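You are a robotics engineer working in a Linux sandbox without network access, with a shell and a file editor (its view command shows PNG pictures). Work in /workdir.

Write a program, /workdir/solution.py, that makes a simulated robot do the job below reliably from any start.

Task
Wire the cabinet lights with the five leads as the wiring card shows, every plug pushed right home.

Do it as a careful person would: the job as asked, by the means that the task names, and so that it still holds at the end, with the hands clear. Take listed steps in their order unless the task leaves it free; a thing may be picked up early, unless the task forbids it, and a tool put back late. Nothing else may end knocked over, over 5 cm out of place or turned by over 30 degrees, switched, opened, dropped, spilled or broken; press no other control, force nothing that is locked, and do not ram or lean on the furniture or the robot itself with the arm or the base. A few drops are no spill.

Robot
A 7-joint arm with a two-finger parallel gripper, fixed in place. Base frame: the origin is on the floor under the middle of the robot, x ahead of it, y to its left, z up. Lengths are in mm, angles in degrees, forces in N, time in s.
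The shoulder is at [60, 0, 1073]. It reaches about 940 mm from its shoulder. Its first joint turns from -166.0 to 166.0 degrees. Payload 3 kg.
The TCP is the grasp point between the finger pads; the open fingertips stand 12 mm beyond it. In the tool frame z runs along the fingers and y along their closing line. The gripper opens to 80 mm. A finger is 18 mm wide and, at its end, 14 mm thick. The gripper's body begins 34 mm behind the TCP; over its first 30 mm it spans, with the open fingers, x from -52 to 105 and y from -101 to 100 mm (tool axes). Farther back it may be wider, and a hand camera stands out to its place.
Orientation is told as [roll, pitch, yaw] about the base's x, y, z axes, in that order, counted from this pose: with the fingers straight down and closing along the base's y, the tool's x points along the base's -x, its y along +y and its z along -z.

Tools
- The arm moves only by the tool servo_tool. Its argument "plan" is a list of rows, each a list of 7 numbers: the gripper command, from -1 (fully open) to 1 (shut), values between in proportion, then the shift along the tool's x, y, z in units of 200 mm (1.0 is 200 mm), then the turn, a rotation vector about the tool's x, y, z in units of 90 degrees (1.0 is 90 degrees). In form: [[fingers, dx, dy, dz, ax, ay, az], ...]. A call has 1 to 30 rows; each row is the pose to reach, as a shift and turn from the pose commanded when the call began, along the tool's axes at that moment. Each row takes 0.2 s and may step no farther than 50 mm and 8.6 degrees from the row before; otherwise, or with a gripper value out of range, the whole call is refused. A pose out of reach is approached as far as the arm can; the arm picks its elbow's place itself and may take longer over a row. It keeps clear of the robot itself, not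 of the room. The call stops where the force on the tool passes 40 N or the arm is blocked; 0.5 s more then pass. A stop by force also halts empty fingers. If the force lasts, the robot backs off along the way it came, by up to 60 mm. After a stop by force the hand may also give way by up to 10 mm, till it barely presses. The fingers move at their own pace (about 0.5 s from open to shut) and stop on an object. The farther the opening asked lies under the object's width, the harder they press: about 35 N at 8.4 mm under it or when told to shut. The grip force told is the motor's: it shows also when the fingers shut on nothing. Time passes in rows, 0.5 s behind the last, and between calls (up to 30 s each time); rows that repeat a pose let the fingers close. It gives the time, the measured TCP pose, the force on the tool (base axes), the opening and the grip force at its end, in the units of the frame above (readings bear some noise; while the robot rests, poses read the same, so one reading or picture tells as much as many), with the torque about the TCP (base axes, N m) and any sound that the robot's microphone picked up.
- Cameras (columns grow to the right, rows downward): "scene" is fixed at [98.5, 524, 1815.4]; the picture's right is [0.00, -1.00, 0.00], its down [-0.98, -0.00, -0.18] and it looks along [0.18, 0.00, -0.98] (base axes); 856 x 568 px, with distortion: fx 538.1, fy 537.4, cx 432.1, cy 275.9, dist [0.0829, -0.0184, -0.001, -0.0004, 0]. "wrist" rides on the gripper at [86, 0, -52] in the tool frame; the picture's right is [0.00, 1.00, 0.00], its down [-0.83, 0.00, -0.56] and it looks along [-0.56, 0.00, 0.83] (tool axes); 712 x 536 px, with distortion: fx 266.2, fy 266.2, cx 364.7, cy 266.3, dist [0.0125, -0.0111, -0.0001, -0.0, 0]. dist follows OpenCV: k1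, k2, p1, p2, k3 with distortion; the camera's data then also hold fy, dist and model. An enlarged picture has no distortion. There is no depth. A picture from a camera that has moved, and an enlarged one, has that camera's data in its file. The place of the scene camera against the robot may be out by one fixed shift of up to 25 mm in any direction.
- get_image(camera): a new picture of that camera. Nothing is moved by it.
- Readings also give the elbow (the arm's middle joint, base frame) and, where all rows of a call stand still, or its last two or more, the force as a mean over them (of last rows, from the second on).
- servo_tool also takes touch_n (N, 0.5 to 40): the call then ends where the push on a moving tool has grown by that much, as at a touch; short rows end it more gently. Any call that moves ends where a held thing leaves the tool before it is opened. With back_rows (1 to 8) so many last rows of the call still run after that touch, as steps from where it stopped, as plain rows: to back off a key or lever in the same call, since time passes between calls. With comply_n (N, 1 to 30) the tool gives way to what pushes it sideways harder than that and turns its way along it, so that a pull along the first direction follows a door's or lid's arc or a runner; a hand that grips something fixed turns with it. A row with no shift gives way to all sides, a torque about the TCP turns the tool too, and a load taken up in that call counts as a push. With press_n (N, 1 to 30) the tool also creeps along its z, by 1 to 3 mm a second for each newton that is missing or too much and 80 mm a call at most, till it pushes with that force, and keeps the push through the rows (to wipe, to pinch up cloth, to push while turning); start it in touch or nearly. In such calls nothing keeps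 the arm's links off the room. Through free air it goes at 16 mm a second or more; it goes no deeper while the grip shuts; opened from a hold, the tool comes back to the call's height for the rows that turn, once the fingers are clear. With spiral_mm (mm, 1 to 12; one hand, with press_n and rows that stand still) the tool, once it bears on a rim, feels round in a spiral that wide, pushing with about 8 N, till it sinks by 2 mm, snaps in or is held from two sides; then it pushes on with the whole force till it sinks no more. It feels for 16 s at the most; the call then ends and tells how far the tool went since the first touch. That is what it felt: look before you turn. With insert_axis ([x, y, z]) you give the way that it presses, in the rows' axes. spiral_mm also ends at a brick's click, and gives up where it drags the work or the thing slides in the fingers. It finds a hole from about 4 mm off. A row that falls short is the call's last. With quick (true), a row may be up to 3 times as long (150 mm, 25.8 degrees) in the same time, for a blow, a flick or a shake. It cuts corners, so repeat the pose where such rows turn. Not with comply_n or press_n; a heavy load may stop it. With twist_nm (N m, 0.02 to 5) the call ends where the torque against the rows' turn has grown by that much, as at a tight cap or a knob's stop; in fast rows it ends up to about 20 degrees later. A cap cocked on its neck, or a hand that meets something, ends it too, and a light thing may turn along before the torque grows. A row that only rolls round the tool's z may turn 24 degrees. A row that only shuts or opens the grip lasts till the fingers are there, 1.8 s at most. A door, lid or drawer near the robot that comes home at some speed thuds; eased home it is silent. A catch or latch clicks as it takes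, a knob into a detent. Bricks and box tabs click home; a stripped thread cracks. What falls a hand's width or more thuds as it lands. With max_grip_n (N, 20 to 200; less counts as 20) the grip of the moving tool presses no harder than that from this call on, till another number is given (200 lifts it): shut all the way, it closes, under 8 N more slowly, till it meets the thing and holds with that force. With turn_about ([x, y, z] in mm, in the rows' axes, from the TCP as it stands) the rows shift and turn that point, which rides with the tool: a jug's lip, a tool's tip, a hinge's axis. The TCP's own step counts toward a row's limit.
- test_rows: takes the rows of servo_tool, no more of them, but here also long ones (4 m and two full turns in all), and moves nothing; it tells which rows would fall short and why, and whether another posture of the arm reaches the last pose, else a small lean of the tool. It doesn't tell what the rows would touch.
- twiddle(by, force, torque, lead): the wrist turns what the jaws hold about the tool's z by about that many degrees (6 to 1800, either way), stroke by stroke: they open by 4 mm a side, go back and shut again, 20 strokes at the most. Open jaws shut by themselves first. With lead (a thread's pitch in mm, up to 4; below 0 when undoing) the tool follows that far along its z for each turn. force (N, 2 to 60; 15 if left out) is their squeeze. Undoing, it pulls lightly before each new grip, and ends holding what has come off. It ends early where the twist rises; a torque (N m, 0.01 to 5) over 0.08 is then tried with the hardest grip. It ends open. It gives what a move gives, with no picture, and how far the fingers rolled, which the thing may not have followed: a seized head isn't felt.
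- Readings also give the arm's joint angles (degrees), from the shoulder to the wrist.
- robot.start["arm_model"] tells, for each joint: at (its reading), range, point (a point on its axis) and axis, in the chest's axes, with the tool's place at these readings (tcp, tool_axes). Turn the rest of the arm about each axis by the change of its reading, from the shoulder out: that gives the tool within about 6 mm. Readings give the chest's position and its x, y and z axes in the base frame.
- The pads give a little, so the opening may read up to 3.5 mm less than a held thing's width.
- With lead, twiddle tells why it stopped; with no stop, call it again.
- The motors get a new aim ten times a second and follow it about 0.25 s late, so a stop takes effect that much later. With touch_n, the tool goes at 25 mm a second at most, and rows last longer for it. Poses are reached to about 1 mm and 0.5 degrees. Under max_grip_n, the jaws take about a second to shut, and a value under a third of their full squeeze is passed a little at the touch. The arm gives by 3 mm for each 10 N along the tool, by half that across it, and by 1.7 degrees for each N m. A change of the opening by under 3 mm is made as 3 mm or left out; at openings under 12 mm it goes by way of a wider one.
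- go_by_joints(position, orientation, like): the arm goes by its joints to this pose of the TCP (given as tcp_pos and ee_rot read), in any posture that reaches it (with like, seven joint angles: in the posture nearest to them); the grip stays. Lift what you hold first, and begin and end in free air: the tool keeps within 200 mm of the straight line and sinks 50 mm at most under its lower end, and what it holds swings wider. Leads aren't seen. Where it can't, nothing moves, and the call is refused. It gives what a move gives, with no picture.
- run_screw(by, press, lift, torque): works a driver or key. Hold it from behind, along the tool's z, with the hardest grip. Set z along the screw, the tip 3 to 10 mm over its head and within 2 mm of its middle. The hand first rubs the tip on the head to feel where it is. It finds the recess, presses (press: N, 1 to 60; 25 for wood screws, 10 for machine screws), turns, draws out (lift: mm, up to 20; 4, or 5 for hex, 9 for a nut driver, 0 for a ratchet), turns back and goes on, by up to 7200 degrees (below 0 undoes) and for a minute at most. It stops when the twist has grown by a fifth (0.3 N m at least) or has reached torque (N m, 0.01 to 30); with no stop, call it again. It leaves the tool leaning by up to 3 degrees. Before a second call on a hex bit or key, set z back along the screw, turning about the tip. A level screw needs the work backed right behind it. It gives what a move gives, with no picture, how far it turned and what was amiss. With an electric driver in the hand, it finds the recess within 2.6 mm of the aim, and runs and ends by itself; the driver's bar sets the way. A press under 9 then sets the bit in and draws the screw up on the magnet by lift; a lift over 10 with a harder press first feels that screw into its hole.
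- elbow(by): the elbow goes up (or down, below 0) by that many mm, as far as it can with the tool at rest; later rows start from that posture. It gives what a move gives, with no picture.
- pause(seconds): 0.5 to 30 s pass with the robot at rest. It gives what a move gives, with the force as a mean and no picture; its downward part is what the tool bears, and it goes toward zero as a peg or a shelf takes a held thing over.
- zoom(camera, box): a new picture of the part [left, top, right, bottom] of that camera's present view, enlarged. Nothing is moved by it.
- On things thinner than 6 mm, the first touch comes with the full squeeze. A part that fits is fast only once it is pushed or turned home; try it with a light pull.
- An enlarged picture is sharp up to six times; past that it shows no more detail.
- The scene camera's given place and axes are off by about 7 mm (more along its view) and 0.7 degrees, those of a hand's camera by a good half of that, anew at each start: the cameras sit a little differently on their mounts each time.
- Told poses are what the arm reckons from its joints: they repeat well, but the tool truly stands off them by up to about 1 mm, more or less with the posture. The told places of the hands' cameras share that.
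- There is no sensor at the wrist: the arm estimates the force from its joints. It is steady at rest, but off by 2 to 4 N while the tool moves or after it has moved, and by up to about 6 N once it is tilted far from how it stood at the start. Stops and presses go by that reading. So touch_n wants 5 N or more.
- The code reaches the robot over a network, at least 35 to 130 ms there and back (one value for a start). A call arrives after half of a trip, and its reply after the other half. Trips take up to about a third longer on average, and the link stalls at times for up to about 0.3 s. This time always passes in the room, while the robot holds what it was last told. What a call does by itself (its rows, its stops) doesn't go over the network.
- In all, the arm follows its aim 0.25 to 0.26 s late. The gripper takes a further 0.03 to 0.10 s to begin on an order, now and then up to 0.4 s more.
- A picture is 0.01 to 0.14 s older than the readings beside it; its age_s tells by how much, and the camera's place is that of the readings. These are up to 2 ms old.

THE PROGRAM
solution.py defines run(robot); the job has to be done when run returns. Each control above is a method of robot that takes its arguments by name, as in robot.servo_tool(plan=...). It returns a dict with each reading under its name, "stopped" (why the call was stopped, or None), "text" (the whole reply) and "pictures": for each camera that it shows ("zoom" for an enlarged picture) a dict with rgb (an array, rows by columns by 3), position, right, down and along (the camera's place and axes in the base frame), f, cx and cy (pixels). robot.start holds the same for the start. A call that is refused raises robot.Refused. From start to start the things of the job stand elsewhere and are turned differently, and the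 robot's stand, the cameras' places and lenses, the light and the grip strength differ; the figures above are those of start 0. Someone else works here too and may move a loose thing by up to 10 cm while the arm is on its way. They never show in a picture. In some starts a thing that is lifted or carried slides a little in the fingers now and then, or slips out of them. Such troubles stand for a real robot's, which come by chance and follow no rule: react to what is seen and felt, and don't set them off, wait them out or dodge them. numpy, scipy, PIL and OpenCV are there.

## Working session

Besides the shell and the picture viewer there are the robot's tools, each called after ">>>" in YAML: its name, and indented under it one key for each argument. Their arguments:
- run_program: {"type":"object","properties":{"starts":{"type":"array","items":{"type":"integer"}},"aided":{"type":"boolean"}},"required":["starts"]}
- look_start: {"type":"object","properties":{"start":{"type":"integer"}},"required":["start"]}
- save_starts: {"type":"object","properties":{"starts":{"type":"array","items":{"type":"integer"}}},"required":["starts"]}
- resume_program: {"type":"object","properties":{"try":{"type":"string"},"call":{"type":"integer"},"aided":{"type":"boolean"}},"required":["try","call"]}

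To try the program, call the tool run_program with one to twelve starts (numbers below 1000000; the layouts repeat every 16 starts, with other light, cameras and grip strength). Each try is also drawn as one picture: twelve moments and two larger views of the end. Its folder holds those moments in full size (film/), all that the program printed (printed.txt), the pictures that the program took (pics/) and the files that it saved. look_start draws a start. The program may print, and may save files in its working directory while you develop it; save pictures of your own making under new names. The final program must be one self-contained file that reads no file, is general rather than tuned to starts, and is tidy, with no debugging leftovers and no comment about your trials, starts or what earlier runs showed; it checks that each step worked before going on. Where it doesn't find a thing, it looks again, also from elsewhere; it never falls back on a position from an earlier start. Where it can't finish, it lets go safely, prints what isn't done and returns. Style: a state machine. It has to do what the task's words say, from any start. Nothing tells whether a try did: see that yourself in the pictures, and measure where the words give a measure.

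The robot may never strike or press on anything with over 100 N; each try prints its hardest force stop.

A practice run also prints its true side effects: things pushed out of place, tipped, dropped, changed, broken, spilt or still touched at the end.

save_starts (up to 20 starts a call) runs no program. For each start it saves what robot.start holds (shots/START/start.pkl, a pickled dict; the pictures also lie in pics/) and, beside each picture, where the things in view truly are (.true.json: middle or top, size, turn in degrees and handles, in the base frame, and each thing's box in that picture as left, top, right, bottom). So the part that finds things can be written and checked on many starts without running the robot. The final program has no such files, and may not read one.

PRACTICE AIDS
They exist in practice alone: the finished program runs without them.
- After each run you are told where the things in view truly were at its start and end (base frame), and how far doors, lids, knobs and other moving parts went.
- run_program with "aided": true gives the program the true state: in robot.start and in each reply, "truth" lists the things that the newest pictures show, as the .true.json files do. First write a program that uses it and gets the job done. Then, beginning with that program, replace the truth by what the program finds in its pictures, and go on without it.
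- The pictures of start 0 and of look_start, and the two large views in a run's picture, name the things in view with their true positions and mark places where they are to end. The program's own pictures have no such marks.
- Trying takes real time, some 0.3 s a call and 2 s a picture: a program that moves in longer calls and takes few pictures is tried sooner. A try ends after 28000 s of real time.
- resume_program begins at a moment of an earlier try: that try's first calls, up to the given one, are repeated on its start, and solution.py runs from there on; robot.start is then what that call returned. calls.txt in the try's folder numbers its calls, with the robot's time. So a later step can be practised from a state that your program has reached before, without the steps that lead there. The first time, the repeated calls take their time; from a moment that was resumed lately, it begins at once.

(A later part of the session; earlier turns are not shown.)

```bash
cd /workdir && cat src/30_plugs.py src/40_leads.py
```

```text
# -------------------------------------------------------------------------------------- plugs

# A plug's frame: the origin is the middle of its body, x points out along the pin.
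BODY_HALF = np.array([13.0, 7.0, 7.0])
PIN_TIP = np.array([23.0, 0.0, 0.0])
TAIL = np.array([-23.0, 0.0, 0.0])
CABLE_RADIUS = 1.7


def _rings(*rings):
    angles = np.arange(16) * np.pi / 8
    return np.concatenate([np.c_[np.full(16, x), r * np.cos(angles), r * np.sin(angles)] for x, r in rings])


def _rounded_box(half, radius):
    octant = np.array([unit(np.array(v, float)) for v in itertools.product(range(5), repeat=3) if sum(v) == 4])
    return np.concatenate([(half - radius + radius * octant) * sign for sign in itertools.product((-1, 1), repeat=3)])


BODY = _rounded_box(BODY_HALF, 2.9)
SLEEVE = _rings((-13.0, 4.5), (-23.0, 2.85))
PIN = _rings((13.0, 2.75), (21.5, 2.75), (23.0, 1.6))
STUB = _rings((-23.0, CABLE_RADIUS), (-29.0, CABLE_RADIUS))


class Plug:
    def __init__(self, colour, middle, axes, score=0.0, socket=None):
        self.colour, self.middle, self.axes = colour, np.array(middle, float), axes
        self.score, self.socket = score, socket

    def point(self, local):
        return self.middle + np.asarray(local, float) @ self.axes.T

    @property
    def yaw(self):
        return heading(self.axes[:, 0])

    @property
    def dip(self):
        return -math.degrees(math.asin(np.clip(self.axes[2, 0], -1, 1)))

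    def moved(self, shift, spin):
        """Shifted, and turned about its middle; both are given in its own axes."""
        return Plug(self.colour, self.point(shift), self.axes @ turn(spin), self.score, self.socket)

    def same_as(self, other, within=5.0):
        return (self.colour == other.colour and np.linalg.norm(self.middle - other.middle) < within
                and self.axes[:, 0] @ other.axes[:, 0] > 0.9)


def strength(rgb, colour):
    """A measure that is high on a lead of this colour and drops at its edge."""
    red, green, blue = np.moveaxis(rgb.astype(np.float32), -1, 0)
    if colour == 'red':
        return (red - green) / (red + green + 25)
    if colour == 'blue':
        return (blue - red) / (blue + red + 25)
    return np.log((red + green + blue + 3 * np.minimum(np.minimum(red, green), blue)) / 6 + 12)


def paint(mask, pixels, value=1):
    """Fills the convex hull of the pixels."""
    hull = cv2.convexHull(np.round(np.clip(pixels, -2e4, 2e4) * 16).astype(np.int32))
    cv2.fillConvexPoly(mask, hull, value, shift=4)
    return mask


def disc(radius):
    return cv2.getStructuringElement(cv2.MORPH_ELLIPSE, (2 * round(radius) + 1,) * 2)


def outline(view, plug, spacing=0.8):
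    """Points of the plug, in its own frame, that make its outline in a view, with the outward normals."""
    scale = view.mm_per_pixel(plug.middle)
    hulls = []
    for part in (BODY, SLEEVE, PIN, STUB):
        pixels = view.project(plug.point(part))
        order = cv2.convexHull(pixels.astype(np.float32), returnPoints=False)[:, 0]
        sides = np.roll(pixels[order], -1, 0) - pixels[order]
        lengths = np.linalg.norm(sides, axis=1) + 1e-9
        hulls.append((part[order], pixels[order], np.c_[sides[:, 1], -sides[:, 0]] / lengths[:, None], lengths))
    points, normals = [], []
    for k, (corners, pixels, outward, lengths) in enumerate(hulls[:2]):
        ends = np.r_[0, np.cumsum(lengths)]
        at = np.arange(spacing / 2, ends[-1] * scale, spacing) / scale
        side = np.minimum(np.searchsorted(ends, at) - 1, len(lengths) - 1)
        share = ((at - ends[side]) / lengths[side])[:, None]
        following = (side + 1) % len(lengths)
        here = pixels[side] + share * (pixels[following] - pixels[side])
        free = np.ones(len(at), bool)
        for j, (_, others, their_outward, _) in enumerate(hulls):
            if j != k and (j != 2 or plug.colour == 'white'):
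                free &= np.max(((here[:, None] - others) * their_outward).sum(2), axis=1) * scale > 0.4
        points.append((corners[side] + share * (corners[following] - corners[side]))[free])
        normals.append(outward[side][free])
    return np.concatenate(points), np.concatenate(normals)


class Edges:
    """The slopes of one colour's strength in a view. Shaded, a white plug may be darker than what is behind it."""

    def __init__(self, view, colour, near, shaded=False):
        self.view = view
        self.reversed = 0.7 if shaded and colour == 'white' else 0.0
        self.scale = view.mm_per_pixel(near)
        image = strength(cv2.GaussianBlur(view.rgb.astype(np.float32), (0, 0), max(0.7, 0.12 / self.scale)), colour)
        self.image = image.astype(np.float32)
        self.full = 0.2 if colour == 'white' else 0.16

    def drop(self, pixels, normals, across=0.35):
        """How much the strength drops outward over these pixels; 1 is a clear edge."""
        half = normals * max(across / self.scale, 1.2)
        inner, outer = (cv2.remap(self.image, *np.moveaxis((pixels + side * half).astype(np.float32), -1, 0),
                                  cv2.INTER_LINEAR, borderMode=cv2.BORDER_REPLICATE) for side in (-1, 1))
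        return (inner - outer) / self.full * self.view.inside(pixels, 3)

    def find(self, pixels, normals, reach):
        """For each pixel the best edge along its normal: how many mm out, and how clear it is."""
        offsets = np.linspace(-reach, reach, 61)
        drops = self.drop(pixels[:, None] + normals[:, None] * (offsets / self.scale)[:, None], normals[:, None])
        clear = np.maximum(drops, -self.reversed * drops)
        best = np.argmax(clear / (1 + 0.35 * clear) * np.exp(-0.7 * (offsets / reach) ** 2), axis=1)
        return offsets[best], np.minimum(clear[np.arange(len(best)), best], 1)


def fit_plug(edges, plug, spread, reaches, shown=None):
    """Moves a plug until its outline lies on the edges in the views.

    spread tells how far it may be off: mm along its axes and degrees about them. shown picks the
    outline's points that nothing hides. The score is the share of the outline that lies on an edge.
    """
    x = np.zeros(6)
    spread = np.array(spread, float)
    for reach in reaches:
        now = plug.moved(x[:3], x[3:])
        slopes, misses, weights = [], [], []
        for edge in edges:
            points, normals = outline(edge.view, now)
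            keep = edge.view.inside(edge.view.project(now.point(points)), 3)
            if shown is not None:
                keep &= shown(now.point(points))
            if keep.sum() < 8:
                continue
            points, normals = points[keep], normals[keep]
            pixels = edge.view.project(now.point(points))
            miss, clear = edge.find(pixels, normals, reach)
            nudged = [plug.moved(*np.split(x + 0.05 * change, 2)).point(points) for change in np.eye(6)]
            slopes.append(((edge.view.project(np.array(nudged)) - pixels) * normals).sum(2).T * edge.scale / 0.05)
            misses.append(miss)
            weights.append(clear)
        if not slopes:
            return Plug(plug.colour, plug.middle, plug.axes, 0.0)
        slopes, misses, weights = np.concatenate(slopes), np.concatenate(misses), np.concatenate(weights)
        change = np.zeros(6)
        for _ in range(6):
            left = misses - slopes @ change
            trust = weights / (1 + (left / (0.22 * reach)) ** 2) ** 2 / 0.3 ** 2
            change = np.linalg.solve((slopes.T * trust) @ slopes + np.diag(spread ** -2),
                                     (slopes.T * trust) @ misses - x / spread ** 2)
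        x += change
    fitted = plug.moved(x[:3], x[3:])
    fitted.score = float(np.mean(weights * (abs(misses - slopes @ change) < 0.35)))
    return fitted


class Map:
    """Views from one place, levelled into one picture of the table, with each colour's leads as 0 to 1."""

    def __init__(self, views, board, low, high, step):
        self.board, self.step = board, step
        self.height = board.table + 2.0
        xs, ys = np.arange(low[0], high[0], step), np.arange(high[1], low[1], -step)
        grid = plane_grid(board.world([0, 0, TABLE_Z + 2.0]), board.axes[:, 0], board.axes[:, 1], xs, ys)
        eye = board.local(views[0].eye)
        rgb = np.zeros(grid.shape, np.float32)
        self.view = View(dict(rgb=rgb, position=views[0].eye, right=board.axes[:, 0], down=-board.axes[:, 1], along=-UP,
                              f=(views[0].eye[2] - self.height) / step,
                              cx=(eye[0] - low[0]) / step, cy=(high[1] - eye[1]) / step))
        covered = np.zeros(grid.shape[:2], np.uint8)
        for box in [BOARD_BOX] + MODULE_BOXES:
            paint(covered, self.view.project(board.world(box_corners(box))))
        covered = ndimage.binary_dilation(covered, iterations=max(1, round(1.5 / step)))
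        self.leads = {colour: np.zeros(covered.shape, np.float32) for colour in ('red', 'blue', 'white')}
        self.ridges = np.zeros(covered.shape, np.float32)
        depth = np.zeros(covered.shape)
        for view in views:
            colours, seen = view.resample(grid)
            seen &= ~self._behind_fingers(view, grid)
            inward = ndimage.distance_transform_edt(np.pad(seen, 1))[1:-1, 1:-1]
            use, depth = inward > depth, np.maximum(inward, depth)
            if not (seen & ~covered).any():
                continue
            colours = cv2.GaussianBlur(colours, (0, 0), 0.6)
            rgb[use] = colours[use]
            above = {colour: self._above_table(strength(colours, colour), seen & ~covered) for colour in self.leads}
            for colour in ('red', 'blue'):
                self.leads[colour][use] = np.clip((above[colour] - 0.06) / 0.2, 0, 1)[use]
            self.leads['white'][use] = np.clip((above['white'] - 0.03) / 0.22, 0, 1)[use]
            thin = cv2.morphologyEx(above['white'], cv2.MORPH_TOPHAT, disc(4.0 / step))
            self.ridges[use] = np.clip((thin - 0.06) / 0.22, 0, 1)[use]
        self.hidden = covered | (depth == 0)
        for image in (self.leads['white'], self.ridges):
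            image *= 1 - np.maximum(self.leads['red'], self.leads['blue'])
        for image in (*self.leads.values(), self.ridges):
            image[self.hidden] = 0

    @staticmethod
    def _behind_fingers(view, grid):
        c = (grid - view.eye) @ view.axes.T
        return c[..., 1] > 0.30 * c[..., 2]

    def _above_table(self, image, table):
        """The image less its local median over the open table."""
        skip = max(1, round(2.0 / self.step))
        coarse, known = image[::skip, ::skip], table[::skip, ::skip]
        middle = float(np.median(image[table]))
        coarse = np.clip((coarse - middle) * 128 + 128.5, 0, 255).astype(np.uint8)
        rough = cv2.medianBlur(np.where(known, coarse, 128).astype(np.uint8), 27)
        nearest = ndimage.distance_transform_edt(~known, return_distances=False, return_indices=True)
        ground = cv2.medianBlur(np.where(known, coarse, rough[tuple(nearest)]), 27).astype(np.float32)
        return image - middle - (cv2.resize(ground, image.shape[::-1], interpolation=cv2.INTER_LINEAR) - 128) / 128

    def place(self, pixels, height=None):
        rays = self.view.rays(pixels)
        return self.view.eye + rays * (((height or self.height) - self.view.eye[2]) / rays[..., 2:])

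    def shape_of(self, plug, parts=(BODY, SLEEVE, PIN)):
        mask = np.zeros(self.hidden.shape, np.uint8)
        for part in parts:
            paint(mask, self.view.project(plug.point(part)))
        return mask > 0

    def shows(self, plug):
        """Whether the map has the plug's colour where the plug should be, or can't tell."""
        shape = self.shape_of(plug, (BODY, SLEEVE)) & ~self.hidden
        return not shape.any() or self.leads[plug.colour][shape].mean() > 0.4

    def _template(self, plug, centre, half):
        """What the map should show of a plug about the pixel centre, and how much each pixel counts."""
        def drawn(*parts):
            mask = np.zeros((6 * half + 3,) * 2, np.uint8)
            for part in parts:
                paint(mask, (self.view.project(plug.point(part)) - centre + half) * 3 + 1, 255)
            return cv2.resize(mask, (2 * half + 1,) * 2, interpolation=cv2.INTER_AREA).astype(np.float32) / 255

        solid, pin = drawn(BODY, SLEEVE, STUB), drawn(PIN)
        body = drawn(BODY)
        near = ndimage.distance_transform_edt(np.maximum(drawn(BODY, SLEEVE), pin) < 0.5) * self.step < 4.0
        weight = (near | (solid > 0.5)) * (1.6 - 0.9 * body) * np.where(solid > 0.1, 1.0, 0.6)
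        if plug.colour == 'white':
            solid = np.maximum(solid, 0.35 * pin)
        return solid, (weight / weight.sum()).astype(np.float32)

    def _match(self, colour, seed, yaws):
        """For each heading, the plug near the pixel seed that fits the map best."""
        half, slack = round(44 / self.step), round(10 / self.step)
        size = 2 * (half + slack) + 1
        image = cv2.getRectSubPix(self.leads[colour], (size, size), seed)
        shown = cv2.getRectSubPix((~self.hidden).astype(np.float32), (size, size), seed)
        height = self.board.table + BODY_HALF[2]
        centre = np.array(seed)
        plugs = []
        for yaw in yaws:
            wanted, weight = self._template(Plug(colour, self.place(centre, height), frame(yaw)), centre, half)

            def total(values, kernel):
                return cv2.matchTemplate(values, kernel, cv2.TM_CCORR)

            misfit = (total(image * image, weight) - 2 * total(image, weight * wanted)
                      + total(shown, weight * wanted ** 2) + 0.25 * total(1 - shown, weight))
            row, col = np.unravel_index(misfit.argmin(), misfit.shape)
            plugs.append(Plug(colour, self.place(centre + [col - slack, row - slack], height), frame(yaw),
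                              1 - float(misfit[row, col]) / 0.3))
        return plugs

    def plugs(self, colour, known=(), most=8):
        """The plugs lying about, each as its two best readings: one for either way round."""
        mask = self.leads[colour] > 0.5
        for plug in known:
            mask &= ~ndimage.binary_dilation(self.shape_of(plug), iterations=round(2 / self.step))
        mask = ndimage.binary_closing(mask, iterations=max(1, round(1 / self.step)))
        found = []
        for _ in range(most + 6):
            depth = ndimage.distance_transform_edt(mask) * self.step
            if depth.max() < 4.5 or len(found) == most:
                break
            row, col = np.unravel_index(cv2.GaussianBlur(depth, (0, 0), 1.5 / self.step).argmax(), depth.shape)
            seed = (float(col), float(row))
            best = max(self._match(colour, seed, range(0, 360, 15)), key=lambda plug: plug.score)
            seed = tuple(self.view.project(best.middle))
            pair = sorted((max(self._match(colour, seed, best.yaw + flip + np.arange(-12, 13, 4)), key=lambda plug: plug.score)
                           for flip in (0, 180)), key=lambda plug: -plug.score)
            shape = self.shape_of(pair[0], (BODY,))
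            if pair[0].score > 0.35 and (mask & shape).sum() > 0.5 * shape.sum():
                found.append(pair)
                mask &= ~ndimage.binary_dilation(self.shape_of(pair[0]), iterations=max(1, round(1 / self.step)))
            mask[np.hypot(*np.ogrid[-row:mask.shape[0] - row, -col:mask.shape[1] - col]) * self.step < 5] = False
        return found


# -------------------------------------------------------------------------------------- leads

CABLE_LENGTH = {'red': 172.0, 'blue': 172.0, 'white': 318.0}
LOST = 90.0  # a way that costs this much is not a cable's


class Lead:
    """Two plugs and the cable from the first to the second, as it seems to lie on the table."""

    def __init__(self, plugs, cable, cost):
        self.plugs, self.cable, self.cost = plugs, cable, cost
        self.colour = plugs[0].colour

    @property
    def loose(self):
        return [plug for plug in self.plugs if plug.socket is None]

    def other(self, plug):
        return self.plugs[plug is self.plugs[0]]

    def cable_from(self, plug):
        return self.cable if plug is self.plugs[0] else self.cable[::-1]


def trace(chart, gaps, start, ends):
    """Follows the cable from a plug's tail. For each of the ends: the cost and the way; under None, the best way of all."""
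    stride, length = 3.0, CABLE_LENGTH[start.colour]

    def tail_of(plug):
        tail, beyond = chart.view.project(plug.point([TAIL, 1.2 * TAIL]))
        return tail, math.atan2(*(beyond - tail)[::-1])

    tails = [tail_of(plug) for plug in ends]
    tail, angle = tail_of(start)
    offsets = np.array(list(itertools.product((-3.0, 0.0, 3.0), repeat=2))) / chart.step
    points, angles, costs = tail + offsets, np.full(9, angle), 0.2 * (offsets ** 2).sum(1) * chart.step ** 2 / 9
    bends = np.radians([-45, -30, -20, -13, -8, -4, 0, 4, 8, 13, 20, 30, 45])
    bend_costs = 0.9 * np.log1p((bends / np.radians(20)) ** 2)
    history, best = [], {}
    for count in range(1, int(1.25 * length / stride)):
        parents = np.repeat(np.arange(len(points)), len(bends))
        angles = angles[parents] + np.tile(bends, len(points))
        costs = costs[parents] + np.tile(bend_costs, len(points))
        points = points[parents] + np.c_[np.cos(angles), np.sin(angles)] * stride / chart.step
        costs = costs + ndimage.map_coordinates(gaps, points.T[::-1], order=1, cval=1.0)
        order = np.argsort(costs)
        cells = (np.round(points[order] * chart.step / 1.5).astype(np.int64) @ [1, 4096]) * 64 + np.round(angles[order] / 0.2).astype(int) % 32
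        keep = order[np.sort(np.unique(cells, return_index=True)[1])[:700]]
        points, angles, costs = points[keep], angles[keep], costs[keep]
        history.append((points, parents[keep]))
        stretch = count * stride / length - 1
        for k, (tail, angle) in enumerate(tails):
            total = (costs + ((points - tail) ** 2).sum(1) * chart.step ** 2 / 8 + 3 * (1 + np.cos(angles - angle))
                     + (stretch / (0.04 if stretch > 0 else 0.07)) ** 2)
            if total.min() < best.get(k, (math.inf,))[0]:
                best[k] = (float(total.min()), count, int(total.argmin()))
        if stretch < -0.1:
            best[None] = (float(costs[0]), count, 0)
    ways = {}
    for k, (cost, count, index) in best.items():
        way = []
        for points, parents in history[count - 1::-1]:
            way.append(points[index])
            index = parents[index]
        ways[k] = (cost, chart.place(np.array(way[::-1])))
    return ways


def pairings(items):
    """Every way to split the items into pairs, with one left over if their number is odd."""
    if len(items) < 2:
        yield []
        return
    if len(items) % 2:
        for item in items:
            yield from pairings([other for other in items if other != item])
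        return
    for other in items[1:]:
        for rest in pairings([item for item in items[1:] if item != other]):
            yield [(items[0], other)] + rest


def find_leads(chart, seated, earlier):
    """The leads that the map shows. Where a cable leads to no plug, one with a score of 0 stands in."""
    readings = {}
    for colour in chart.leads:
        mine = [plug for plug in seated if plug.colour == colour]
        missing = 2 * sum(wire[0] == colour for wire in WIRING) - len(mine)
        loose = sorted(chart.plugs(colour, seated, missing + 2) if missing else [], key=lambda pair: -pair[0].score)
        readings[colour] = [[plug] for plug in mine] + loose[:missing]
    bodies = np.zeros(chart.hidden.shape, bool)
    for options in itertools.chain(*readings.values()):
        bodies |= chart.shape_of(options[0], (BODY,))
    leads = []
    for colour, groups in readings.items():
        others = np.max([lead for name, lead in chart.leads.items() if name != colour], axis=0)
        cables = np.maximum(chart.leads[colour], 0.8 * chart.ridges * (colour == 'white'))
        gaps = 1.6 * (1 - np.clip(cv2.GaussianBlur(cables, (0, 0), 0.8 / chart.step) / 0.85, 0, 1))
        gaps = np.where(chart.hidden | bodies, 0.6, np.minimum(gaps, 1.6 - cv2.dilate(others, np.ones((3, 3)))))
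        plugs = [(k, plug, 25 * (options[0].score - plug.score)) for k, options in enumerate(groups)
                 for plug in options if plug.score > options[0].score - 0.25]
        links, open_ends = {}, {}
        for k, plug, doubt in plugs:
            ends = [end for end in plugs if end[0] > k]
            ways = trace(chart, gaps, plug, [end[1] for end in ends])
            open_ends.setdefault(k, ways[None][1])
            for j, (group, other, their_doubt) in enumerate(ends):
                cost, cable = ways[j] if ways[j][0] < LOST else (LOST, ways[None][1])
                cost += doubt + their_doubt
                for lead in earlier:
                    if any(a.same_as(plug) and b.same_as(other) for a, b in (lead.plugs, lead.plugs[::-1])):
                        cost -= 8.0
                if (k, group) not in links or cost < links[k, group].cost:
                    links[k, group] = Lead((plug, other), cable, cost)
        best = min(pairings(list(range(len(groups)))), key=lambda pairs: sum(links[pair].cost for pair in pairs))
        best = [pair for pair in best if links[pair].cost < LOST - 10.0]
        leads += [links[pair] for pair in best]
        for k in set(range(len(groups))) - set(itertools.chain(*best)):
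            cable = open_ends[k]
            axes = frame(heading(cable[-1] - cable[-4]))
            leads.append(Lead((groups[k][0], Plug(colour, cable[-1] - axes @ TAIL, axes)), cable, LOST))
    return leads
```

```bash
cd /workdir && cat src/50_arm.py src/60_grips.py
```

```text
# ------------------------------------------------------------------------------------ the arm

class Pose:
    """A pose of the hand. yaw is not wrapped, so that it also tells which way round the wrist goes.

    With no lean the fingers point down and the camera looks along the heading yaw. lean is a
    rotation vector in the base's axes.
    """

    def __init__(self, tcp, yaw, lean=(0.0, 0.0, 0.0)):
        self.tcp, self.yaw, self.lean = np.array(tcp, float), float(yaw), np.array(lean, float)

    @classmethod
    def pitched(cls, tcp, yaw, pitch):
        return cls(tcp, yaw, pitch * level(yaw + 90.0))

    @classmethod
    def from_axes(cls, tcp, axes, near_yaw):
        swing = np.cross(-UP, axes[:, 2])
        lean = unit(swing) * math.degrees(math.atan2(np.linalg.norm(swing), -axes[2, 2]))
        yaw = heading(-(turn(lean).T @ axes)[:, 0])
        return cls(tcp, near_yaw + wrap(yaw - near_yaw), lean)

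    @property
    def axes(self):
        return turn(self.lean) @ frame(self.yaw) @ FINGERS_DOWN

    def point(self, in_tool):
        return self.tcp + np.asarray(in_tool, float) @ self.axes.T

    def shifted(self, by):
        return Pose(self.tcp + by, self.yaw, self.lean)

    def placing(self, in_tool, at):
        """The pose with these axes that brings a point of the tool to a place."""
        return self.shifted(at - self.point(in_tool))

    def toward(self, other, share, pivot):
        """A pose on the way to another, on which the tool's point pivot goes straight."""
        between = Pose(self.tcp, self.yaw + share * (other.yaw - self.yaw), self.lean + share * (other.lean - self.lean))
        return between.placing(pivot, self.point(pivot) + share * (other.point(pivot) - self.point(pivot)))


def wrist_middle(place):
    """The hand's yaw at this place with the last joint in the middle of its range."""
    return heading(place - SHOULDER) + 45.0


def wrist_yaw(yaw, place):
    """The one of yaw's turns that is nearest to the middle of the last joint's range."""
    return wrist_middle(place) + wrap(yaw - wrist_middle(place))


def within_wrist(yaw, place):
    return float(np.clip(yaw, wrist_middle(place) - 163.0, wrist_middle(place) + 163.0))


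def opening(width):
    return 1.0 - width / 40.0


SHUT = 1.0


class Arm:
    """Moves by poses in the base frame, and takes the hand camera's pictures."""

    def __init__(self, robot):
        self.robot = robot
        self.reply = robot.start
        self.grip = opening(min(robot.start['gripper_width'], 80.0))
        self.aim = self.measured(wrist_yaw(robot.start['ee_rot'][2], np.array(robot.start['tcp_pos'])))
        self.heard = ''
        self.fix = None
        self.lens = dict(robot.start['pictures']['wrist'])
        camera = View(self.lens)
        self.eye_in_tool = (camera.eye - self.aim.tcp) @ self.aim.axes
        self.camera_in_tool = camera.axes @ self.aim.axes

    def measured(self, near_yaw=None):
        roll, pitch, yaw = self.reply['ee_rot']
        return Pose.from_axes(self.reply['tcp_pos'], frame(yaw, pitch, roll) @ FINGERS_DOWN,
                              self.aim.yaw if near_yaw is None else near_yaw)

    def settle(self):
        """Counts the next moves from where the hand stands, which takes out what it fell short by."""
        self.aim = self.measured()

    @property
    def width(self):
        return self.reply['gripper_width']

    @property
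    def force(self):
        return np.array(self.reply['wrist_force'], float)

    def rows(self, poses):
        axes = self.aim.axes
        return [[float(v) for v in (self.grip, *((pose.tcp - self.aim.tcp) @ axes / 200),
                                    *(turn_between(axes, pose.axes) / 90))] for pose in poses]

    def path(self, goals, step, swing, pivot):
        poses, start = [], self.aim
        for goal in goals:
            angle = abs(goal.yaw - start.yaw) + np.linalg.norm(goal.lean - start.lean)
            way = np.linalg.norm(goal.point(pivot) - start.point(pivot)) + math.radians(angle) * np.linalg.norm(pivot)
            count = max(1, math.ceil(way / step), math.ceil(angle / swing))
            poses += [start.toward(goal, k / count, pivot) for k in range(1, count + 1)]
            start = goal
        return poses

    def move(self, *goals, grip=None, step=40.0, swing=8.0, rest=0, pivot=(0.0, 0.0, 0.0), **options):
        """Goes through the poses. False if the robot stopped on the way."""
        if grip is not None:
            self.grip = grip
        poses = self.path(goals or [self.aim], step, swing, np.array(pivot))
        poses += poses[-1:] * rest
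        self.heard = ''
        while poses:
            count = 1
            while count < min(30, len(poses)) and abs(poses[count].yaw - self.aim.yaw) < 150:
                count += 1
            part, poses = poses[:count], poses[count:]
            self.reply = self.robot.servo_tool(plan=self.rows(part), **options)
            self.heard += str(self.reply.get('heard') or '')
            if self.reply['stopped']:
                here = self.measured(min(part, key=lambda pose: np.linalg.norm(pose.tcp - self.reply['tcp_pos'])).yaw)
                fine = self.path(part, 0.2 if step < 5 else 2.0, 1.0, np.zeros(3))
                self.aim = min([self.aim] + fine, key=lambda pose: self.gap(pose, here))
                return False
            self.aim = part[-1]
        return True

    @staticmethod
    def gap(a, b):
        """How far two poses are apart, a degree counted as 1.5 mm."""
        return math.hypot(np.linalg.norm(a.tcp - b.tcp), 1.5 * np.linalg.norm(turn_between(a.axes, b.axes)))

    def travel(self, *goals, **options):
        """Moves through free air and checks by the readings that the hand arrived."""
        for _ in range(2):
            went = self.move(*goals, **options)
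            here = self.measured()
            if went and self.gap(here, goals[-1]) < 2.2:
                return True
            if not went:
                return False
            self.aim, goals = here, goals[-1:]
        return self.gap(here, goals[-1]) < 4.0

    def eye_at(self, eye, yaw, pitch):
        """The hand's pose that puts its camera there."""
        return Pose.pitched(eye, wrist_yaw(yaw, eye), pitch).placing(self.eye_in_tool, eye)

    def camera(self):
        """The hand camera as it stands now, without a new picture."""
        here = self.measured()
        right, down, along = self.camera_in_tool @ here.axes.T
        return View(dict(self.lens, position=here.point(self.eye_in_tool), right=right, down=down, along=along), self.fix)

    def look(self, points):
        """An enlarged picture of the part of the hand camera's view that holds these points."""
        rows, cols = self.lens['rgb'].shape[:2]
        pixels = np.clip(self.camera().project(points), 0, [cols, rows])
        low, high = pixels.min(0), pixels.max(0)
        half = np.minimum(np.maximum((high - low) / 2, [cols / 12, rows / 12]), [cols / 2, rows / 2])
        middle = np.clip((low + high) / 2, half, [cols, rows] - half)
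        box = [int(round(v)) for v in (*(middle - half), *(middle + half))]
        picture = self.robot.zoom(camera='wrist', box=box)['pictures']['zoom']
        # The camera is placed by the hand's own reading, so that seeing and moving share one frame.
        eye = self.measured().tcp + View(picture).axes.T @ self.camera_in_tool @ self.eye_in_tool
        return View(dict(picture, position=eye), self.fix)



# -------------------------------------------------------------------------------------- grips

CARD_BOX = ((-250.0, 150.0, TABLE_Z), (750.0, 400.0, 400.0))
PIN_LENGTH = PIN_TIP[0] - BODY_HALF[0]
FULL_STRETCH = 713.0
FINGERTIP = np.array([0.0, 0.0, 12.0])
PALM = np.array([(x, y, -34.0) for x in np.linspace(-52, 105, 9) for y in np.linspace(-101, 100, 11)])
SNUG = 19.0  # the opening that clears a plug between its seated neighbours


def stretch(pose):
    """How far the wrist's middle is from the shoulder."""
    fingers = pose.axes[:, 2]
    back = pose.tcp - 207.0 * fingers - SHOULDER
    along = back @ fingers
    return math.hypot(along, np.linalg.norm(back - along * fingers) - 88.0)


def within_reach(pose):
    """The pose, leant outward about its TCP as far as the arm needs to reach it."""
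    outward = level(heading(pose.tcp - SHOULDER) - 90.0)
    leant = (Pose(pose.tcp, pose.yaw, pose.lean + lean * outward) for lean in range(0, 40, 3))
    return next((option for option in leant if stretch(option) < FULL_STRETCH), pose)


def finger_points(width):
    """Points on the outside of the fingers, in the tool's frame."""
    profile = ((12, 14.5), (3, 15), (-6, 15.2), (-14, 20), (-22, 25.5), (-33, 26))
    return np.array([(x, side * (width / 2 + share * thick), z) for x in (-9.0, 0.0, 9.0) for side in (-1, 1)
                     for share in (0.0, 0.5, 1.0) for z, thick in profile])


def box_distances(points, boxes):
    """How far each point is from the nearest box; below 0 inside."""
    low, high = np.moveaxis(np.array(boxes, float)[..., :points.shape[-1]], 1, 0)
    return np.maximum(low - points[..., None, :], points[..., None, :] - high).max(-1).min(-1)


def seated_plug(board, colour, socket, gap=0.0):
    return Plug(colour, board.world([SOCKETS[socket], -BODY_HALF[0] - gap, 0.0]), frame(board.yaw), 1.0, socket)


def seated_box(socket):
    """The room that a seated plug takes, with all that is under it."""
    return (SOCKETS[socket] - 7.0, -45.0, TABLE_Z), (SOCKETS[socket] + 7.0, 0.0, 7.0)


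def in_hand(plug, pose):
    """The plug in the tool's frame as the flat pads hold it: midway between them and square to them."""
    pin, side = unit((plug.axes[:, 0] @ pose.axes) * [1.0, 0.0, 1.0]), np.array([0.0, 1.0, 0.0])
    return Plug(plug.colour, ((plug.middle - pose.tcp) @ pose.axes) * [1.0, 0.0, 1.0],
                np.column_stack([pin, side, np.cross(pin, side)]), plug.score)


def in_room(held, pose):
    return Plug(held.colour, pose.point(held.middle), pose.axes @ held.axes, held.score)


def fit_held(view, held, pose):
    """The held plug in the tool's frame as the view shows it, in case it slid."""
    def shown(points):
        return abs(((points - pose.tcp) @ pose.axes)[:, 0]) > 10.5

    def fit(along, down, pitch):
        plug = fit_plug(edges, expected.moved([along, 0, down], [0, pitch, 0]), (1.5, 0.4, 1.5, 1, 3, 0.7), (2.5, 1.5, 1, 0.7), shown)
        return Plug(held.colour, (plug.middle - pose.tcp) @ pose.axes, pose.axes.T @ plug.axes, plug.score)

    expected = in_room(held, pose)
    edges = [Edges(view, held.colour, expected.middle, shaded=True)]
    plain = fit(0, 0, 0)
    if plain.score > 0.8:
        return plain
    slid = max((fit(*start) for start in itertools.product((-5, 0, 5), (0, -3), (-14, 0, 14))), key=lambda plug: plug.score)
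    return slid if slid.score > plain.score + 0.12 else plain


def seating_pose(board, held, hole, depth, roll):
    """The hand's pose that has the held plug in line with a hole, its tip this deep in it."""
    way, upright = board.axes[:, 1], frame(board.yaw) @ FINGERS_DOWN
    pin = upright @ held.axes[:, 0]
    swing = unit(np.cross(pin, way)) * math.degrees(math.acos(np.clip(pin @ way, -1, 1)))
    pose = Pose.from_axes(hole, turn(way * roll) @ turn(swing) @ upright, wrist_yaw(board.yaw, hole))
    return pose.placing(held.point(PIN_TIP), hole + depth * way)


class Grip:
    def __init__(self, pose, width, cost):
        self.pose, self.width, self.cost = pose, width, cost


class Room:
    """What is in the hand's way, and the grips that keep clear of it."""

    def __init__(self, board, seated, leads):
        self.board, self.seated, self.leads = board, list(seated), leads
        self.loose = [plug for lead in leads for plug in lead.loose if plug.score]
        self.cables = np.concatenate([np.zeros((0, 3))] + [lead.cable for lead in leads])

    def boxes(self, but=None):
        return [BOARD_BOX, CARD_BOX] + MODULE_BOXES + [seated_box(name) for name in self.seated if name != but]

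    def clearance(self, pose, width, but=None):
        """How far the hand is from the table, the kit and the seated plugs."""
        fingers, palm = (self.board.local(pose.point(points)) for points in (finger_points(width), PALM))
        return min(box_distances(fingers, self.boxes(but)).min(), box_distances(palm, self.boxes(but)).min() + 2.0,
                   fingers[:, 2].min() - TABLE_Z + 1.0, palm[:, 2].min() - TABLE_Z - 12.0)

    def plug_clearance(self, pose, width, but=None):
        """How far the fingers are from the loose plugs."""
        fingers = pose.point(finger_points(width))
        boxes = [(-BODY_HALF, BODY_HALF), ((TAIL[0], -3.5, -3.5), (PIN_TIP[0], 3.5, 3.5))]
        return min([99.0] + [box_distances((fingers - plug.middle) @ plug.axes, boxes).min() for plug in self.loose
                             if but is None or not plug.same_as(but, 8.0)])

    def cable_under(self, pose, width):
        """How many mm of cable lie where the fingers come down and close, beside what they are to take."""
        x, y, _ = ((self.cables - pose.point(FINGERTIP)) @ pose.axes).T
        return 3.0 * np.count_nonzero((abs(x) < 11.0) & (abs(y) > 4.0) & (abs(y) < width / 2 + 15.0))

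    def seating_roll(self, held, socket):
        """The least roll about the pin with which the hand can push this plug home, or None."""
        hole = self.board.socket(socket)
        for roll in (0, 6, -6, 12, -12, 18, -18):
            if (stretch(seating_pose(self.board, held, hole, PIN_LENGTH + 8.0, roll)) < FULL_STRETCH - 3.0
                    and self.clearance(seating_pose(self.board, held, hole, PIN_LENGTH - 1.0, roll), SNUG, socket) > 0.5):
                return roll
        return None

    def plug_grip(self, plug, socket):
        """The best way to take a lying plug so that it can go into the socket, or None."""
        yaw = within_wrist(wrist_yaw(plug.yaw, plug.middle), plug.middle)
        narrowest = SNUG - 1.0 + 0.3 * abs(wrap(yaw - plug.yaw))
        options = sorted((0.12 * abs(pitch) + 0.35 * abs(roll) + 0.12 * (28 - width) + 0.4 * abs(along + 1) + 0.3 * (above - 9),
                          pitch, roll, width, along, above)
                         for pitch in (0, 8, -8, 16, -16, -24) for roll in (0, 6, -6, 12, -12) for width in (28, 23, SNUG)
                         for along in (-1, -4, 2) for above in (9, 10.5) if width >= narrowest)
        best, seatable = None, {}
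        for cost, pitch, roll, width, along, above in options:
            if best and cost >= best.cost:
                break
            pose = Pose(plug.middle, yaw, (pitch + plug.dip * (abs(plug.dip) > 8)) * level(yaw + 90) + roll * level(yaw))
            pose = pose.placing([0.0, 0.0, above], plug.point([along, 0.0, 0.0]))
            if not seatable.get(pitch, True) or stretch(pose) > FULL_STRETCH:
                continue
            gap = min(self.clearance(pose, width), self.plug_clearance(pose, width, plug))
            if gap < 1.0:
                continue
            if pitch not in seatable:
                seatable[pitch] = self.seating_roll(in_hand(plug, pose), socket) is not None
            cost += 0.5 * max(0.0, 3.0 - gap) + 0.05 * self.cable_under(pose, width)
            if seatable[pitch] and (best is None or cost < best.cost):
                best = Grip(pose, width, cost)
        return best

    def cable_grip(self, point, yaw):
        """The way to pinch a cable that runs through this point with this heading, or None."""
        yaw = min((wrist_yaw(yaw + flip, point) for flip in (0, 180)), key=lambda yaw: abs(yaw - wrist_middle(point)))
        for width in (16.0, 12.0):
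            pose = within_reach(Pose([*point[:2], self.board.table + FINGERTIP[2]], yaw))
            pose = pose.placing(FINGERTIP, np.array([*point[:2], self.board.table]))
            pose = pose.shifted((self.board.table + 0.6 - pose.point(finger_points(width))[:, 2].min()) * UP)
            tips = pose.point(FINGERTIP)[2] - self.board.table
            if stretch(pose) < FULL_STRETCH + 2 and min(self.clearance(pose, width), self.plug_clearance(pose, width)) > 1.2:
                return Grip(pose, width, 0.15 * self.cable_under(pose, width) + tips + 0.2 * (16 - width))
        return None

    def seated_grip(self, plug):
        """How a plug in its socket will sit in the hand, and the roll that goes with it."""
        for pitch in (0, -8, -16, -24):
            pose = Pose.pitched(plug.middle, plug.yaw, pitch).placing([0.0, 0.0, 8.0], plug.point([-3.0, 0.0, 0.0]))
            held = in_hand(plug, pose)
            roll = self.seating_roll(held, plug.socket)
            if roll is not None:
                return held, roll
        raise Trouble(f'the plug in {plug.socket} is out of reach')


def seat_gap(view, board, plug):
    """How far a plug stands out of its socket: infinite if the hole is empty, None if the view doesn't tell."""
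    if spot_socket(view, board, plug.socket, 3.0) is not None:
        return math.inf
    edges = [Edges(view, plug.colour, plug.middle)]
    fits = [fit_plug(edges, seated_plug(board, plug.colour, plug.socket, gap), (2, 0.7, 0.5, 10, 2, 2), (2, 1.5, 1, 0.7))
            for gap in (0.0, 4.0, 8.0)]
    best = max(fits, key=lambda fit: fit.score + 0.1 * (fit is fits[0]))
    return -board.local(best.middle)[1] - BODY_HALF[0] if best.score > 0.5 else None


def spot_cable(view, colour, point, yaw):
    """The place and heading of the cable that runs nearest to this point and heading, or None."""
    across = np.arange(-16, 16.01, 0.25)
    best = (0.0, None)
    for skew in range(-30, 31, 6):
        colours, _ = view.resample(plane_grid(point, level(yaw + skew + 90), level(yaw + skew), across, np.arange(-9.0, 9.1)))
        profile = ndimage.uniform_filter1d(np.median(strength(colours, colour), axis=0), 7)
        ridge = profile[14:-14] - np.maximum(profile[:-28], profile[28:])
        score = np.minimum(ridge, 0.3 + 0.2 * ridge) * np.exp(-(across[14:-14] / 12) ** 2)
        if score.max() > max(best[0], 0.07):
            best = (score.max(), (point + across[14 + score.argmax()] * level(yaw + skew + 90), yaw + skew))
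    return best[1]
```

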